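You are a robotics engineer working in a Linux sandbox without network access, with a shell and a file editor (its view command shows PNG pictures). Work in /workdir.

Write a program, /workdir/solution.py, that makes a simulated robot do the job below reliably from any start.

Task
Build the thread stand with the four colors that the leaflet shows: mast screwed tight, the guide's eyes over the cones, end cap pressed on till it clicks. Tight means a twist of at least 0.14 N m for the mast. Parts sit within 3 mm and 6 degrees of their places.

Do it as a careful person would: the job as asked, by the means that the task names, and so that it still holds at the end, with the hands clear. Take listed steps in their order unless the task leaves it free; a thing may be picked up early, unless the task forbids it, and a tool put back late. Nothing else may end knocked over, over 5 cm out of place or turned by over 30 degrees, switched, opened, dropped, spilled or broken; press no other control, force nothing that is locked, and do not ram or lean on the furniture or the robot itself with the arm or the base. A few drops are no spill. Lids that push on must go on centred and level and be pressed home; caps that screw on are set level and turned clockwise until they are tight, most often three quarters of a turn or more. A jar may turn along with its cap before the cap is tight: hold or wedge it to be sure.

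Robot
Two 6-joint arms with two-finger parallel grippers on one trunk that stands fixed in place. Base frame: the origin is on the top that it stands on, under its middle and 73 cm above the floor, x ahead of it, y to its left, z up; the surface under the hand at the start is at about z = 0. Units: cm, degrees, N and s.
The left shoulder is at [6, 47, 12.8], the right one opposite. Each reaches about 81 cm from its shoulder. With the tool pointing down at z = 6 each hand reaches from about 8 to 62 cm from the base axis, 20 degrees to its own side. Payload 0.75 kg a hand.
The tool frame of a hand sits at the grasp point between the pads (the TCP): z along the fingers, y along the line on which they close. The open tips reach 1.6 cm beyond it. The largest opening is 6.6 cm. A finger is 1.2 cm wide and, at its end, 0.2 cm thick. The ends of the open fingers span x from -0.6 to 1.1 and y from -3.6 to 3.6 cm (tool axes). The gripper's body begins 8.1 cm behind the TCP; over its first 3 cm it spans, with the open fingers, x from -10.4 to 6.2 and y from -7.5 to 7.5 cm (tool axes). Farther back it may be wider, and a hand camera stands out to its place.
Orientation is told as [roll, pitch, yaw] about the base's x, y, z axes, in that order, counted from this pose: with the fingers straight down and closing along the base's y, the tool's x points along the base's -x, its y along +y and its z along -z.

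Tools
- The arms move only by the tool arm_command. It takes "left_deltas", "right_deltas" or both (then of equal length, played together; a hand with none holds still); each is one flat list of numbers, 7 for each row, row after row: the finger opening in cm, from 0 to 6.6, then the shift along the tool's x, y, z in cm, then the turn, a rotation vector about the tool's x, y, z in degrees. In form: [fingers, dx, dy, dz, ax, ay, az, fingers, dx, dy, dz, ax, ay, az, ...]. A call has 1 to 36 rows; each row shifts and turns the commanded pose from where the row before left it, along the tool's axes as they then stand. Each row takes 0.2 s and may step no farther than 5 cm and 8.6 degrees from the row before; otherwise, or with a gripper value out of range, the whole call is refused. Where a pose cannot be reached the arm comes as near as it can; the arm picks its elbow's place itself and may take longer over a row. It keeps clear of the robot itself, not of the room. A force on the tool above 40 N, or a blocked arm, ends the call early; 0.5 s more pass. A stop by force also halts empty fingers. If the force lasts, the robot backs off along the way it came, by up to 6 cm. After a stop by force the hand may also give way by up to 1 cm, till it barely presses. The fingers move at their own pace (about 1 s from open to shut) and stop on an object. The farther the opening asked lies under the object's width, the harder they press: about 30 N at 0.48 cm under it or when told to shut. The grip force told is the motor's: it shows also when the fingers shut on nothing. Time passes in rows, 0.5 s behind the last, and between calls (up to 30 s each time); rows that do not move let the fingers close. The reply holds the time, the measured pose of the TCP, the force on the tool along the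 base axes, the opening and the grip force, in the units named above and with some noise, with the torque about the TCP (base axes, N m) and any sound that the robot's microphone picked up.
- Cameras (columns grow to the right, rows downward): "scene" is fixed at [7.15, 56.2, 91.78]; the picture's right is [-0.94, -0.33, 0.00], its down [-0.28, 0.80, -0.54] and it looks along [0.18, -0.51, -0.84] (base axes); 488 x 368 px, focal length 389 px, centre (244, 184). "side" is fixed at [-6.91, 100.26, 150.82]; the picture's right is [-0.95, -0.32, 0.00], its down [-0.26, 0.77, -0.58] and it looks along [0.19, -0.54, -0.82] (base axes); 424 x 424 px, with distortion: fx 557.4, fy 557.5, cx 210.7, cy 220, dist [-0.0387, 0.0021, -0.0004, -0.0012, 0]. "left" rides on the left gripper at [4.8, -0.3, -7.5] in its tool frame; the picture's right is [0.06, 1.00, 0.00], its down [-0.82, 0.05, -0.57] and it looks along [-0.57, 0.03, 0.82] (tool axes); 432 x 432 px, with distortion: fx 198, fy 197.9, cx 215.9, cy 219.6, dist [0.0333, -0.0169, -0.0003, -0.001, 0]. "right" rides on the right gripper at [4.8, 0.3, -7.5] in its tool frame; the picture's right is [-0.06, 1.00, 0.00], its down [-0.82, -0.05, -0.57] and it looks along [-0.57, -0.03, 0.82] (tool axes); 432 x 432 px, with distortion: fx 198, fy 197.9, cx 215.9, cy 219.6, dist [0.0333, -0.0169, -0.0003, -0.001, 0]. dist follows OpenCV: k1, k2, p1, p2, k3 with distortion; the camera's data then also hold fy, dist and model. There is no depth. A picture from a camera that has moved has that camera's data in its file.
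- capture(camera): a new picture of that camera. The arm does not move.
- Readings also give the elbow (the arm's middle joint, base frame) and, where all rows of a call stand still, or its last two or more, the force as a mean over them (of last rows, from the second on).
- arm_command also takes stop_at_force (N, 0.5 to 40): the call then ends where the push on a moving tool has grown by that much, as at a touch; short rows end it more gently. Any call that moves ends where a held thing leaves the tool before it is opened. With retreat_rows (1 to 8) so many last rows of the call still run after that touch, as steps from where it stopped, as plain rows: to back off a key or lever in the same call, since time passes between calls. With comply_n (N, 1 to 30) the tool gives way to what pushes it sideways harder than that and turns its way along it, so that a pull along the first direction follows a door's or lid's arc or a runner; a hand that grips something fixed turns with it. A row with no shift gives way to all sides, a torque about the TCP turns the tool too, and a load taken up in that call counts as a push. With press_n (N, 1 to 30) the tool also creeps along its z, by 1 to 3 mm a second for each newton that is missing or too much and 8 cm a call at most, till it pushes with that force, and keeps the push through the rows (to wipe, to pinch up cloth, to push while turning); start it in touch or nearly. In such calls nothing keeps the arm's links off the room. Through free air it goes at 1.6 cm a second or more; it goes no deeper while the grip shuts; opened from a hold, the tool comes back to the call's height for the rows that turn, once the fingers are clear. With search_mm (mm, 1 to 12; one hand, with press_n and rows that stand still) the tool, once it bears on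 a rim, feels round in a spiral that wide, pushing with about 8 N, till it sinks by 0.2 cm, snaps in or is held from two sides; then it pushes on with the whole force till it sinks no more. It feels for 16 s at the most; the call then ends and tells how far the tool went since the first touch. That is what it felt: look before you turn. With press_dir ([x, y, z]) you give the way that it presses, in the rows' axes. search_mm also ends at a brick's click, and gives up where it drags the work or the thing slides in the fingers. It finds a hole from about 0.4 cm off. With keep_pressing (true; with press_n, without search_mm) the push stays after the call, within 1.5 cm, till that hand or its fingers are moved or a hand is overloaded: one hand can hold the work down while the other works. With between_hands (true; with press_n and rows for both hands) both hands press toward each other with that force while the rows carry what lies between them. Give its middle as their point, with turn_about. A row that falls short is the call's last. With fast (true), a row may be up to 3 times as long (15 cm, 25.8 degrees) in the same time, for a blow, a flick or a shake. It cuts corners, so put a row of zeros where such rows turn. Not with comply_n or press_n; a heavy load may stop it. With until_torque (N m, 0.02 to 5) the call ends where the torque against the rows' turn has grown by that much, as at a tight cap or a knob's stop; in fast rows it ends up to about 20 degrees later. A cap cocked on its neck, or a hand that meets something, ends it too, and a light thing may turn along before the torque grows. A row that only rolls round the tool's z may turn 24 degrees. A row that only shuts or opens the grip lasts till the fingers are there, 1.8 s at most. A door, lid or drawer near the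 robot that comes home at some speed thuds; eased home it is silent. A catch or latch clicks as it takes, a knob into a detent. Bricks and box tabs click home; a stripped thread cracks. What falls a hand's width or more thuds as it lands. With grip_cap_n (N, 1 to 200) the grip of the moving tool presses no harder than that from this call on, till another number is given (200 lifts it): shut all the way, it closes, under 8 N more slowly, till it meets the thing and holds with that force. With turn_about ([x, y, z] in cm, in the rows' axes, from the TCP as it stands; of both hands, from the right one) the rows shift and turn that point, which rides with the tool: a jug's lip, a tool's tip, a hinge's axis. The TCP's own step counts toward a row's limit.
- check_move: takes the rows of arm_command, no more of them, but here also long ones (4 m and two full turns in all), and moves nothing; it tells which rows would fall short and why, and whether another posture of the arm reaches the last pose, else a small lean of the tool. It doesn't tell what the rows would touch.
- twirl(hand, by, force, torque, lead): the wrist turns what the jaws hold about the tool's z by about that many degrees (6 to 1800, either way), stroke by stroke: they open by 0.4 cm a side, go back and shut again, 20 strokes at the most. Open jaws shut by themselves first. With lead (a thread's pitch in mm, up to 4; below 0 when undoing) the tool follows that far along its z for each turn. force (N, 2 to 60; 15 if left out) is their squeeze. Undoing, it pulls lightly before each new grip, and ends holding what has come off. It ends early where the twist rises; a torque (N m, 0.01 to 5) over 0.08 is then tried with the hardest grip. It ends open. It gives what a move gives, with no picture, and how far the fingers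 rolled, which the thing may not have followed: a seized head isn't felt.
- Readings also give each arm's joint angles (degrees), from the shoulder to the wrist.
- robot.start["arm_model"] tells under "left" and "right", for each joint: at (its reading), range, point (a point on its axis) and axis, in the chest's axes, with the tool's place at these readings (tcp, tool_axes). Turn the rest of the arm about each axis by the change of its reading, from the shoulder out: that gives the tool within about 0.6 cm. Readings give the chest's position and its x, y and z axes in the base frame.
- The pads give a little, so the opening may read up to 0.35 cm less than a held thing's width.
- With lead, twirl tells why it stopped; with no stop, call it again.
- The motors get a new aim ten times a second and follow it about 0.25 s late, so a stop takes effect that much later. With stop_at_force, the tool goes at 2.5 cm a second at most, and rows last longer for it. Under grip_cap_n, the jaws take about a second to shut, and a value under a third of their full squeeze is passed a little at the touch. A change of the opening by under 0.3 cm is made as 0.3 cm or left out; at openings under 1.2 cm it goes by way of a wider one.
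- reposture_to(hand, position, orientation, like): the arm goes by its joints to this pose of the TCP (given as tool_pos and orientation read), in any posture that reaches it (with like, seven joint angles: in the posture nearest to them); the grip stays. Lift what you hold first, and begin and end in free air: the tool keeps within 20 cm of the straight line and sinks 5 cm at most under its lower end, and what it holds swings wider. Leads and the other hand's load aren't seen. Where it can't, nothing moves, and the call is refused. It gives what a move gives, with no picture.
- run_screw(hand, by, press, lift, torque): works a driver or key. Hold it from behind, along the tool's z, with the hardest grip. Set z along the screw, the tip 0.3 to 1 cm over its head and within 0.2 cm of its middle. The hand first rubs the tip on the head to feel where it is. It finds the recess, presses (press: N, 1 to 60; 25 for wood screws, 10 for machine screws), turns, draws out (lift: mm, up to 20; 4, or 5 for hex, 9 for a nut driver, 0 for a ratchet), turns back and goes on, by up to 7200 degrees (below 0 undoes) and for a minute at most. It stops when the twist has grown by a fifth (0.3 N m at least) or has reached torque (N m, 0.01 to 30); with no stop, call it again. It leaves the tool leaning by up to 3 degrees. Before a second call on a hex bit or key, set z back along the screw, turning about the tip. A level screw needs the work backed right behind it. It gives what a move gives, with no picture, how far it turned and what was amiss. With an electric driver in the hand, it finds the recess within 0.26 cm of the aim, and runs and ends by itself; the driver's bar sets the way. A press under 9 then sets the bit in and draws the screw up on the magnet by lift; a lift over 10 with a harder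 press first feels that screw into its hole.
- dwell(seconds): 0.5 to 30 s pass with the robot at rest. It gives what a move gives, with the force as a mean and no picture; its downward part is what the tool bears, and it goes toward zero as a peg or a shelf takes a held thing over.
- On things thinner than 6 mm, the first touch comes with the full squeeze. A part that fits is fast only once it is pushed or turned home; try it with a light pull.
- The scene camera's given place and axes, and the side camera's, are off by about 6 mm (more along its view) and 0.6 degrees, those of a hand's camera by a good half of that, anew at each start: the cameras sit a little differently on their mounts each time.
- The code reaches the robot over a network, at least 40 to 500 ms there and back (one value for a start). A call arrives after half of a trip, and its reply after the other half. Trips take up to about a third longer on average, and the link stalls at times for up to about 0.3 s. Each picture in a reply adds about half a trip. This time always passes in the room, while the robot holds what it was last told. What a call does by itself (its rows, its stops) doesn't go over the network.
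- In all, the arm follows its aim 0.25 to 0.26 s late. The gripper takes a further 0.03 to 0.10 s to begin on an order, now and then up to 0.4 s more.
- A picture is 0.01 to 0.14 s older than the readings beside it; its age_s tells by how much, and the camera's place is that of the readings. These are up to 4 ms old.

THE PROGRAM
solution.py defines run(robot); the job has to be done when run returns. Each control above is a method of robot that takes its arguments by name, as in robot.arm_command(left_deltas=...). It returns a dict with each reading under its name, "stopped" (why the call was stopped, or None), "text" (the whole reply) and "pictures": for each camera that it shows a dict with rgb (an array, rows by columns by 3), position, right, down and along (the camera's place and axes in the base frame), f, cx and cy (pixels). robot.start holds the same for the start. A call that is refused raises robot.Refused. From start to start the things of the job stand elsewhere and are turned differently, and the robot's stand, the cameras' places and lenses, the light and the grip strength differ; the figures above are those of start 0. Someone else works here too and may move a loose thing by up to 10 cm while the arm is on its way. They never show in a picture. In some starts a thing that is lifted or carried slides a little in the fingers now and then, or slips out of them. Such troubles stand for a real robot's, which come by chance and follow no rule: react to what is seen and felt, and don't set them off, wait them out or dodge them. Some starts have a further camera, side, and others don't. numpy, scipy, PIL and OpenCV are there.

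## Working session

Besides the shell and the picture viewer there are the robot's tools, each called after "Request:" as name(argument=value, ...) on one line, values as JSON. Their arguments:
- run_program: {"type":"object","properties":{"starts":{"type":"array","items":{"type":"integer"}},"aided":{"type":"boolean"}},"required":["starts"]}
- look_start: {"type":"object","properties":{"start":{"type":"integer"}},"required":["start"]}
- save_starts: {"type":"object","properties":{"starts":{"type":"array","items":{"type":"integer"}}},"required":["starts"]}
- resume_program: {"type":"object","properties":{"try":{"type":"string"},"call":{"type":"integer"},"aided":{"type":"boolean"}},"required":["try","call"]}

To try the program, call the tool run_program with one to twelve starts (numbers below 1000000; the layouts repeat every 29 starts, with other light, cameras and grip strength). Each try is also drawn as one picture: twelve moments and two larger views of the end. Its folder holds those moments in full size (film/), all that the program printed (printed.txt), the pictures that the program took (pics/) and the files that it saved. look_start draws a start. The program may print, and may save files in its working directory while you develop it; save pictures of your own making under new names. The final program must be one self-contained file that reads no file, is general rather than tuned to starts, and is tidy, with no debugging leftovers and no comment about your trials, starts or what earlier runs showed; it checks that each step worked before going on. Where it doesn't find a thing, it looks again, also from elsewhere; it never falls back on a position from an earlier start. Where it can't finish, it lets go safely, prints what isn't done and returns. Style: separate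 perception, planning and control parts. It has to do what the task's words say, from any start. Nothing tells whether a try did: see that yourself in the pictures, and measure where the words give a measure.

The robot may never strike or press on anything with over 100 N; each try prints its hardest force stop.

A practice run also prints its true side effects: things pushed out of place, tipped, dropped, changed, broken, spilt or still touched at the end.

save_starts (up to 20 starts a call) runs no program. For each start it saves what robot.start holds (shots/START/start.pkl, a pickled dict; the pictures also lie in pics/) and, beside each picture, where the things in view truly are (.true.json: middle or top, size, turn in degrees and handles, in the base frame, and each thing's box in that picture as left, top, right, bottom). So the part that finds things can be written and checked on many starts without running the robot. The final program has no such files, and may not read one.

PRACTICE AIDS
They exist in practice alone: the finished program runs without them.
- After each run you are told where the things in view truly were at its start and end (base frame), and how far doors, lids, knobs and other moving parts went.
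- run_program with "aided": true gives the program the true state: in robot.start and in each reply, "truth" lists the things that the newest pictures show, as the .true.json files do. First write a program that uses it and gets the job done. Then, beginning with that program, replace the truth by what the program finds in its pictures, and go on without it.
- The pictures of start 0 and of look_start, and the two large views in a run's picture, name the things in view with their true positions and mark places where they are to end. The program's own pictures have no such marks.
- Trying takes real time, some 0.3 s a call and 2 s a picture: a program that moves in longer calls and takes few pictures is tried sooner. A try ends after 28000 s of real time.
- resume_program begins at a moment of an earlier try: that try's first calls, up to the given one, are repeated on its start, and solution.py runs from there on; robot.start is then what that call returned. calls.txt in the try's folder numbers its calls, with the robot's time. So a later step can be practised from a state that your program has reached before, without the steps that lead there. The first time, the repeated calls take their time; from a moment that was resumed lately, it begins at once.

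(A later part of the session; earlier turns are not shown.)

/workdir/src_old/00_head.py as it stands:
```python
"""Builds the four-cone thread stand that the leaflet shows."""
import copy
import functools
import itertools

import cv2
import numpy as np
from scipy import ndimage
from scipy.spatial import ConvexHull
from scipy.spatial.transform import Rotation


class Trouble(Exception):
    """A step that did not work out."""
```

View /workdir/v/m.png

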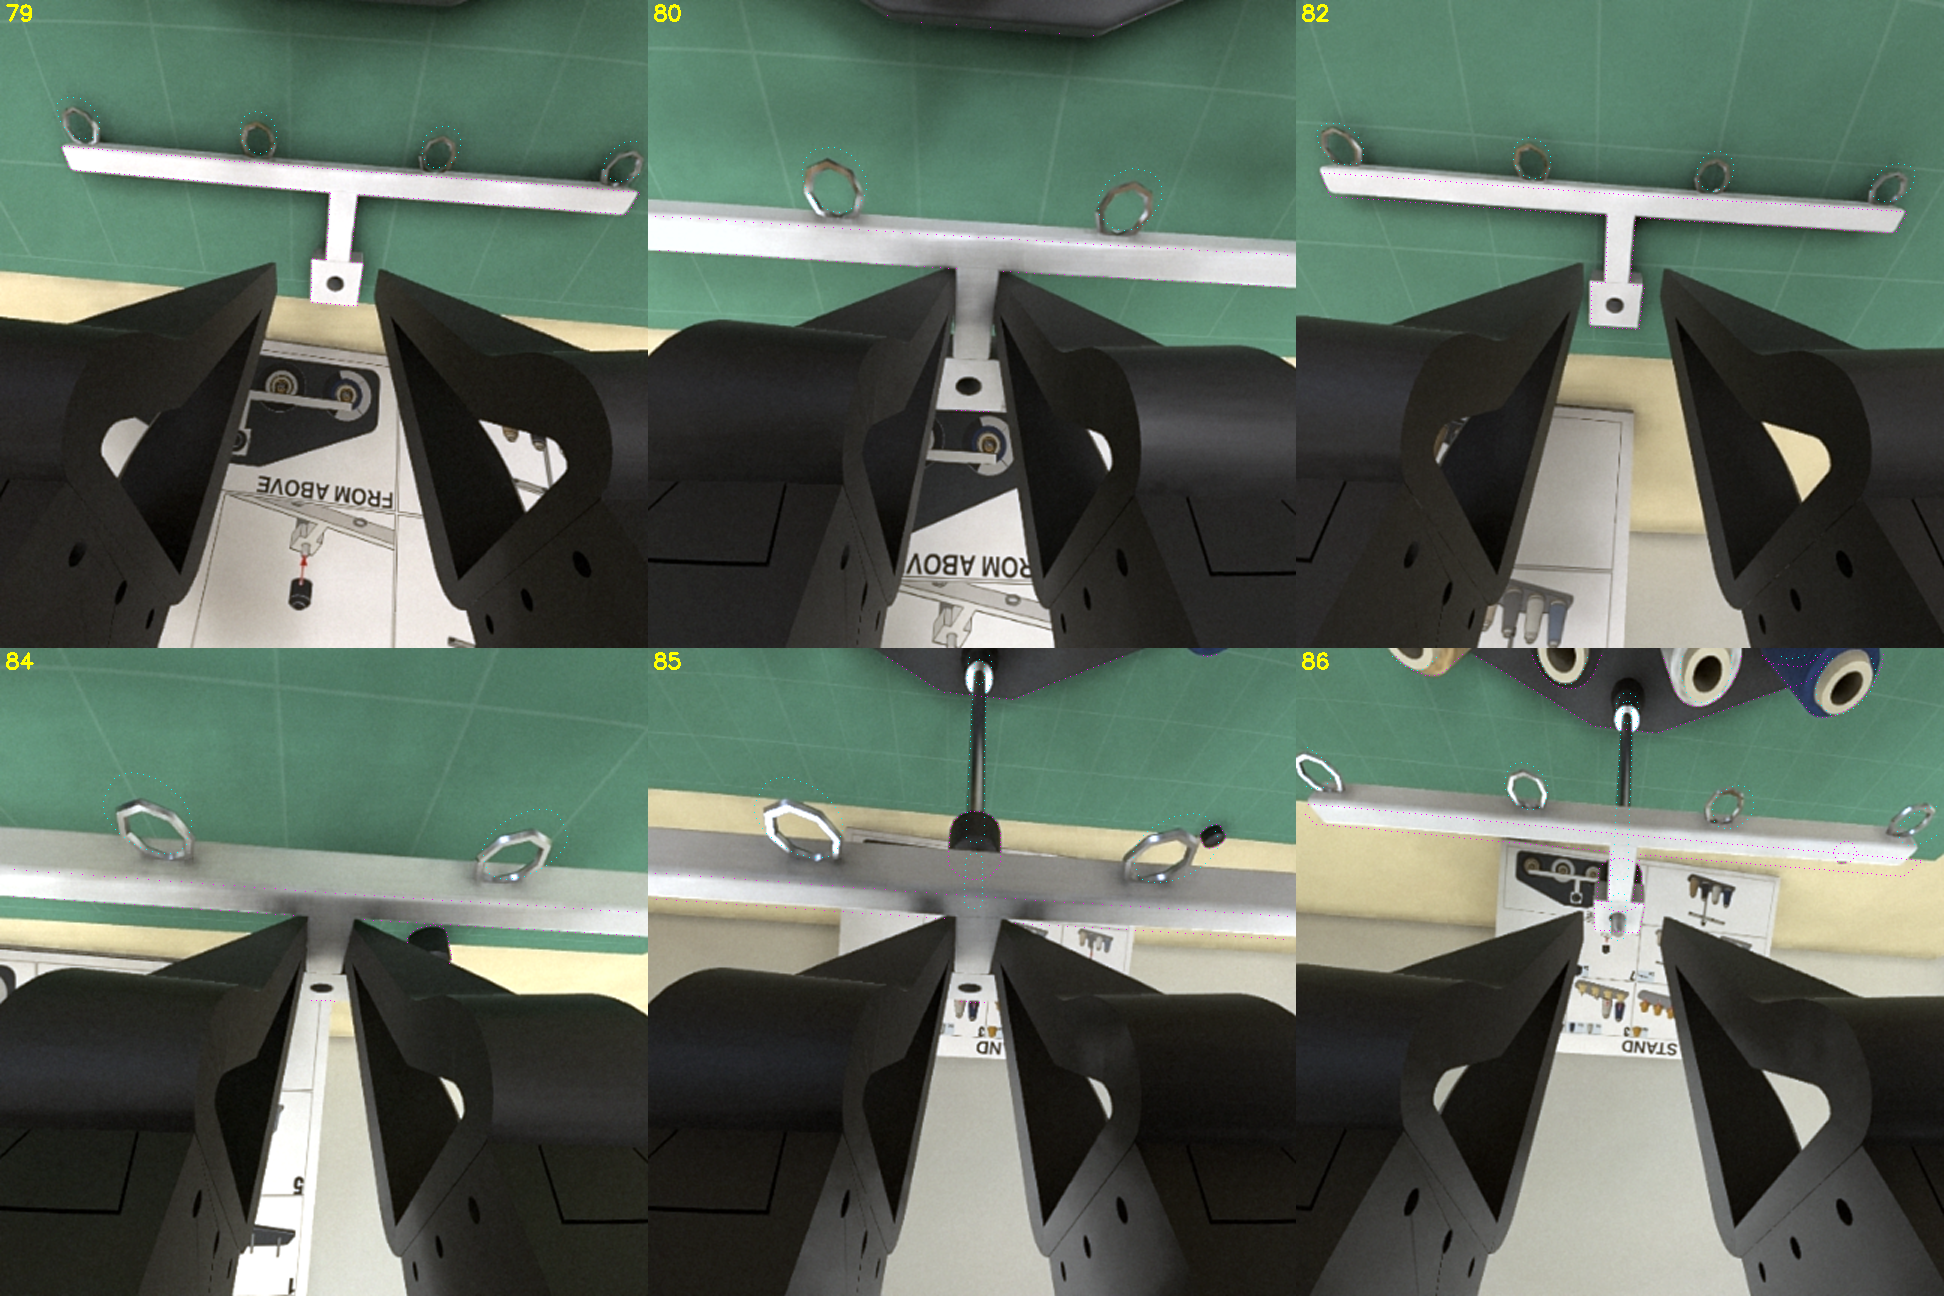

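```bash
cd /workdir && wc -l src/*.py && cat src/00_head.py src/10_geometry.py src/20_models.py
```

```text
    14 src/00_head.py
   165 src/10_geometry.py
   159 src/20_models.py
   370 src/30_camera.py
   156 src/40_fit.py
   187 src/50_find.py
   111 src/55_room.py
   144 src/60_space.py
   233 src/65_plan.py
   178 src/70_control.py
   186 src/80_worker.py
   186 src/85_job.py
    18 src/90_run.py
  2107 total
"""Builds the four-cone thread stand that the leaflet shows."""
import functools
import itertools

import cv2
import numpy as np
from scipy import ndimage
from scipy.sparse.csgraph import dijkstra
from scipy.spatial import ConvexHull
from scipy.spatial.transform import Rotation


class Trouble(Exception):
    """A step that did not work out."""
# ======================================================================================
# Geometry
# ======================================================================================
UP = np.array([0.0, 0.0, 1.0])
TOOL_DOWN = np.diag([-1.0, 1.0, -1.0])


def unit(v):
    v = np.asarray(v, float)
    return v / np.maximum(np.linalg.norm(v, axis=-1, keepdims=True), 1e-12)


def cross(a, b):
    return a[..., [1, 2, 0]] * b[..., [2, 0, 1]] - a[..., [2, 0, 1]] * b[..., [1, 2, 0]]


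def rot(vector):
    """Rotation matrix of a rotation vector in degrees."""
    return cv2.Rodrigues(np.radians(np.asarray(vector, float)))[0]


def rotvec(matrix):
    """Rotation vector, in degrees, of a rotation matrix."""
    return np.degrees(Rotation.from_matrix(matrix).as_rotvec())


def angle_between(a, b):
    return float(np.degrees(np.arctan2(np.linalg.norm(cross(a, b)), np.dot(a, b))))


def angle_about(axis, a, b):
    """The signed angle from a to b, seen along an axis."""
    return float(np.degrees(np.arctan2(axis @ cross(a, b), a @ b - (a @ axis) * (b @ axis))))


def swing(a, b):
    """The smallest rotation that takes direction a to direction b."""
    axis = cross(unit(a), unit(b))
    if np.linalg.norm(axis) < 1e-9:
        axis = cross(unit(a), unit([0.6, 0.8, 0.1]))
    return rot(unit(axis) * angle_between(a, b))


def heading(v):
    return float(np.degrees(np.arctan2(v[1], v[0])))


def wrap(angle):
    return (angle + 180.0) % 360.0 - 180.0


def flat_distance(a, b):
    return float(np.hypot(a[0] - b[0], a[1] - b[1]))


class Pose:
    """A rigid transform: position p (cm) and axes R (columns)."""

    def __init__(self, p=(0.0, 0.0, 0.0), R=None):
        self.p = np.array(p, float)
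        self.R = np.eye(3) if R is None else np.array(R, float)

    def __matmul__(self, other):
        return Pose(self.p + self.R @ other.p, self.R @ other.R)

    def __call__(self, points):
        return np.asarray(points, float) @ self.R.T + self.p

    def inverse(self):
        return Pose(-self.R.T @ self.p, self.R.T)

    def local(self, points):
        return (np.asarray(points, float) - self.p) @ self.R

    def shifted(self, shift):
        return Pose(self.p + shift, self.R)

    def raised(self, height):
        return Pose(self.p + UP * height, self.R)

    def turned(self, vector, about=None):
        """Turned by a rotation vector (base axes) about a point, by default its own."""
        about = self.p if about is None else about
        turn = rot(vector)
        return Pose(about + turn @ (self.p - about), turn @ self.R)

    def toward(self, other, share):
        return Pose(self.p + share * (other.p - self.p), self.R @ rot(share * rotvec(self.R.T @ other.R)))

    @property
    def axis(self):
        return self.R[:, 2]

    @property
    def tilt(self):
        return angle_between(self.axis, UP)

    @property
    def yaw(self):
        return heading(self.R[:, 0])


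def flat_pose(x, y, z, yaw=0.0):
    return Pose((x, y, z), rot(UP * yaw))


def tool_pose(position, yaw, lean=0.0):
    """Fingers down, leaning by `lean` degrees toward the direction `yaw`."""
    return Pose(position, rot(UP * yaw) @ rot([0.0, -lean, 0.0]) @ TOOL_DOWN)


class Chain:
    """Kinematics of one arm in the frame of its readings."""
    JOINTS = [0, 1, 3, 4, 5, 6]

    def __init__(self, start, hand):
        model = start["arm_model"][hand]
        chest = Pose(start["chest position"], np.array(start["chest axes"]).T)
        self.home = np.array(model["at"])[self.JOINTS]
        self.limits = np.array(model["range"])[self.JOINTS]
        self.points = chest(np.array(model["point"])[self.JOINTS])
        self.axes = unit(np.array(model["axis"])[self.JOINTS] @ chest.R.T)
        u, _, vt = np.linalg.svd(np.array(model["tool_axes"]).T)
        self.tool = chest @ Pose(model["tcp"], u @ vt)
        self.shoulder = self.points[1]
        self.wrist = self.tool.local(self.points[4])

    @staticmethod
    def screws(axes, points, angles):
        """The motion made by turning about each axis in turn, and the axes as it leaves them."""
        R, p = np.eye(3), np.zeros(3)
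        new_axes, new_points = np.empty((6, 3)), np.empty((6, 3))
        for j in range(6):
            new_axes[j], new_points[j] = R @ axes[j], R @ points[j] + p
            turn = rot(axes[j] * angles[j])
            p, R = p + R @ (points[j] - turn @ points[j]), R @ turn
        return Pose(p, R), new_axes, new_points

    def forward(self, q):
        motion, axes, points = self.screws(self.axes, self.points, q - self.home)
        return motion @ self.tool, axes, points

    def inverse(self, pose):
        """Joint angles for a tool pose (elbow up, wrist not flipped), or None if it is too far."""
        waist, lift, bend, twist, pitch, roll = self.axes
        upper, fore = self.points[2] - self.shoulder, self.points[4] - self.points[2]
        goal = pose(self.wrist) - self.shoulder
        cosine = (goal @ goal - upper @ upper - fore @ fore) / (2 * np.sqrt((upper @ upper) * (fore @ fore)))
        if abs(cosine) >= 1:
            return None
        turn = np.zeros(6)
        bent, pitched = angle_about(bend, upper, fore), angle_about(pitch, twist, roll)
        turn[0] = angle_about(waist, upper + fore, goal)
        turn[2] = np.sign(bent) * np.degrees(np.arccos(cosine)) - bent
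        turn[1] = angle_about(lift, upper + rot(bend * turn[2]) @ fore, rot(-waist * turn[0]) @ goal)
        rest = (rot(waist * turn[0]) @ rot(lift * turn[1]) @ rot(bend * turn[2])).T @ pose.R @ self.tool.R.T
        turn[4] = np.sign(pitched) * angle_between(twist, rest @ roll) - pitched
        turn[3] = angle_about(twist, rot(pitch * turn[4]) @ roll, rest @ roll)
        turn[5] = angle_about(roll, pitch, (rot(twist * turn[3]) @ rot(pitch * turn[4])).T @ rest @ pitch)
        return wrap(self.home + turn)

    @staticmethod
    def jacobian(axes, points, point):
        """Turn (degrees) and shift (cm) of a point on the tool for a degree of each joint."""
        return np.vstack([axes.T, np.radians(cross(axes, point - points)).T])
# ======================================================================================
# What the parts and the hands look like (cm, each in its own frame, z up from its foot)
# ======================================================================================
def ring(radius, z, x=0.0, y=0.0, count=40):
    angles = np.arange(count) * 2 * np.pi / count
    return np.stack([x + radius * np.cos(angles), y + radius * np.sin(angles), np.full(count, z)], 1)


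def lathe(*profile, x=0.0, y=0.0):
    """Points of a convex body of revolution, from (radius, z) pairs."""
    return np.vstack([ring(radius, z, x, y) for radius, z in profile])


def block(xs, ys, zs):
    return np.array(list(itertools.product(xs, ys, zs)), float)


def surface(pieces):
    """Points spread over convex pieces, under a centimetre apart."""
    points = []
    for piece in pieces:
        for triangle in piece[ConvexHull(piece).simplices]:
            n = int(np.ptp(triangle, axis=0).max() / 0.5) + 1
            a, b = np.triu_indices(n + 1)
            points.append(np.stack([a, b - a, n - b], 1) @ triangle / n)
    points = np.vstack(points)
    return points[np.unique(np.round(points / 0.8), axis=0, return_index=True)[1]]


def top_face(piece):
    """The top of a flat-topped piece, as a thin piece of its own."""
    top = piece[piece[:, 2] == piece[:, 2].max()]
    return np.vstack([top, top - UP * 0.01])


class Shape:
    """Convex pieces whose outline shows in some materials, and holes (rim, the way it faces).
    `plain` pieces have no colour of their own, at most telling `rims`; `bulk` only takes up room.
    `rests` are the tilts at which the thing can lie on level ground."""

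    def __init__(self, name, pieces, materials=(), holes=(), plain=(), rims=(), bulk=(), rests=(0,), spins=False):
        self.name, self.pieces, self.materials, self.plain = name, list(pieces), tuple(materials), list(plain)
        self.holes, self.rims, self.rests, self.spins = list(holes), list(rims), rests, spins
        self.solids = self.pieces + self.plain + list(bulk)
        self.corners = np.vstack(self.solids)
        self.middle = (self.corners.min(0) + self.corners.max(0)) / 2

    def faces(self):
        return [np.unique(ConvexHull(piece).equations.round(3), axis=0) for piece in self.solids]

    def cloud(self):
        return surface(self.solids)

    def skin(self):
        """Points on the coloured surface."""
        return surface(self.pieces)

    def distances(self, points, coloured=False):
        """For each point, a lower bound of its distance; negative inside."""
        faces = self.faces[:len(self.pieces)] if coloured else self.faces
        return np.min([(face[:, :3] @ points.T + face[:, 3:]).max(0) for face in faces], axis=0)

    def distance(self, points):
        """The least of these distances, up to 6 cm."""
        near = ((points > self.corners.min(0) - 6) & (points < self.corners.max(0) + 6)).all(1)
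        return self.distances(points[near]).min(initial=6.0)


FINGER_SECTIONS = [(1.6, -0.65, 0.65, 0.25), (-1.5, -0.95, 1.2, 1.3), (-4.5, -1.5, 1.9, 2.8), (-8.1, -2.0, 2.4, 4.2)]
FULL_OPENING = 6.6


@functools.lru_cache(maxsize=None)
def finger_shape(opening):
    """The two fingers in the tool's frame."""
    return Shape("fingers", [np.vstack([block((x0, x1), side * (opening / 2 + np.array([0.0, thick])), (z,))
                                        for z, x0, x1, thick in FINGER_SECTIONS]) for side in (-1, 1)])


HAND_BODY = Shape("hand", [block((-3.5, 3.5), (-7.5, 7.5), (-12.5, -8.1)),
                           block((-10.5, 0.0), (-2.8, 2.8), (-14.0, -8.1)),
                           block((0.0, 6.3), (-2.5, 2.5), (-11.0, -7.0)),
                           block((-3.8, 3.8), (-3.8, 3.8), (-23.0, -12.0))])
TRUNK = Shape("trunk", [lathe((6.0, 0.0), (6.0, 4.0)), lathe((4.0, 4.0), (3.0, 13.0), (1.0, 40.0))])

PLATE_TOP = 1.5
PINS = np.array([(u, -2.55, PLATE_TOP) for u in (-11.25, -3.75, 3.75, 11.25)])
PIN_LENGTH = 6.3
BOSS = np.array([0.0, 3.75, 2.5])
STUD_LENGTH = 1.7
PLATE_CORNERS = [(13.65, -4.55), (13.65, -0.05), (2.73, 4.52)]
PLATE = np.vstack([lathe((1.35, 0.5), (1.35, PLATE_TOP), x=side * x, y=y) for x, y in PLATE_CORNERS for side in (-1, 1)])
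BASE = Shape("base", [PLATE, lathe((1.3, PLATE_TOP), (1.3, BOSS[2]), y=BOSS[1])], ("slate", "black"),
             plain=[lathe((0.29, PLATE_TOP), (0.29, PLATE_TOP + PIN_LENGTH), x=x, y=y) for x, y, _ in PINS]
             + [lathe((0.4, BOSS[2]), (0.4, BOSS[2] + STUD_LENGTH), y=BOSS[1])],
             bulk=[block((-12, 12), (-4, 0), (0, 0.5))])

HOLDER_FLANGE = 0.4
HOLDER = Shape("cone holder", [lathe((2.64, 0.0), (2.64, HOLDER_FLANGE)),
                               lathe((2.05, HOLDER_FLANGE), (1.63, 3.55), (1.37, 4.1))],
               ("yellow",), [(ring(0.32, 4.1), UP), (ring(0.32, 0.0), -UP)], rests=(0, 108, 180), spins=True)

THREAD_COLOURS = ("blue", "white", "black", "beige", "red")
CONES = {colour: Shape(colour + " cone", [lathe((2.8, 1.03), (1.86, 9.8))], (colour,), [(ring(0.69, 11.0), UP)],
                       plain=[lathe((2.3, 0.0), (2.2, 1.03)), lathe((1.31, 9.8), (1.19, 11.0))],
                       rests=(0, 96), spins=True) for colour in THREAD_COLOURS}

COLLAR = (18.25, 19.95)
MAST_LENGTH = 22.5
MAST_STARTED, MAST_SEATED = 0.84, 0.3  # its foot over the boss, at the thread's start and end
MAST = Shape("mast", [lathe((1.25, COLLAR[0]), (1.25, COLLAR[1]))], ("black", "slate"),
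             plain=[lathe((0.9, 0.0), (0.9, 1.9)), lathe((0.45, 1.9), (0.45, COLLAR[0])),
                    lathe((0.4, COLLAR[1]), (0.4, MAST_LENGTH))], rims=[(ring(0.9, 1.9), UP)], spins=True)
PEG_BLOCK_TOP = 1.6
PEG_BLOCK_BODY = block((-3.0, 3.0), (-3.0, 3.0), (0.0, PEG_BLOCK_TOP))
PEG_BLOCK = Shape("peg block", [top_face(PEG_BLOCK_BODY)], ("beige",), bulk=[PEG_BLOCK_BODY])

HUB_HEIGHT = 1.4
GUIDE_BODY = [block((-1.3, 1.3), (-1.3, 1.3), (0.0, HUB_HEIGHT)), block((-0.6, 0.6), (-4.9, 0.0), (0.0, HUB_HEIGHT)),
              block((-11.95, 11.95), (-5.34, -4.46), (0.0, HUB_HEIGHT))]
GUIDE = Shape("thread guide", [top_face(piece) for piece in GUIDE_BODY], ("white",), [(ring(0.41, HUB_HEIGHT), UP)],
              plain=[lathe((0.7, 0.5), (0.7, 0.9), x=x, y=y - BOSS[1]) for x, y, _ in PINS], bulk=GUIDE_BODY)

CAP_HEIGHT = 2.0
CAP = Shape("end cap", [lathe((1.1, 0.0), (1.1, 1.65), (0.75, 1.86), (0.2, CAP_HEIGHT))], ("black", "slate"),
            rests=(0, 90, 180), spins=True)


def on_leaflet(spots, lift=0.0):
    """Points of the leaning sheet, from (right, up) places on it."""
    right, up = np.moveaxis(np.asarray(spots, float), -1, 0)
    return np.stack([0.5 * up - lift, -right, 0.866 * up], -1)


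# The leaflet is known by its two dark drawings of the base. Each cone is drawn in its step and
# in the finished stand, in the order of PINS; bare paper lies beside each drawing.
LEAFLET_PLATES = [[(1.33, 1.85), (1.33, 5.6), (8.3, 8.53), (11.78, 8.53), (18.7, 5.6), (18.7, 1.85)],
                  [(-19.63, 22.0), (-18.9, 23.1), (-13.85, 23.15), (-10.66, 21.83), (-10.66, 21.1), (-11.3, 20.46)]]
LEAFLET = Shape("leaflet", [np.vstack([on_leaflet(plate), on_leaflet(plate, 0.02)]) for plate in LEAFLET_PLATES],
                ("black", "slate"),
                bulk=[np.vstack([block((0.0, 19.8), (-21, 21), (0.0,)), on_leaflet([(-21, 30.6), (21, 30.6)])])])
LEAFLET_CONES = [[(1.99, 24.05), (-12.87, 4.7)], [(3.97, 23.76), (-11.05, 4.4)],
                 [(16.12, 24.05), (-9.24, 4.07)], [(18.2, 23.65), (-7.48, 3.8)]]
LEAFLET_PAPER = [[(6.5, 24.0), (-15.0, 5.0)], [(6.5, 24.0), (-11.5, 7.2)],
                 [(13.0, 25.8), (-7.5, 7.0)], [(13.0, 25.8), (-5.0, 4.5)]]


class Part:
    """A thing in the room: its shape, where it is believed to be and, once fitted, its seat on the base."""

    def __init__(self, shape, pose):
        self.shape, self.pose, self.seat, self.doubted = shape, pose, None, False

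    @property
    def middle(self):
        return self.pose(self.shape.middle)
```

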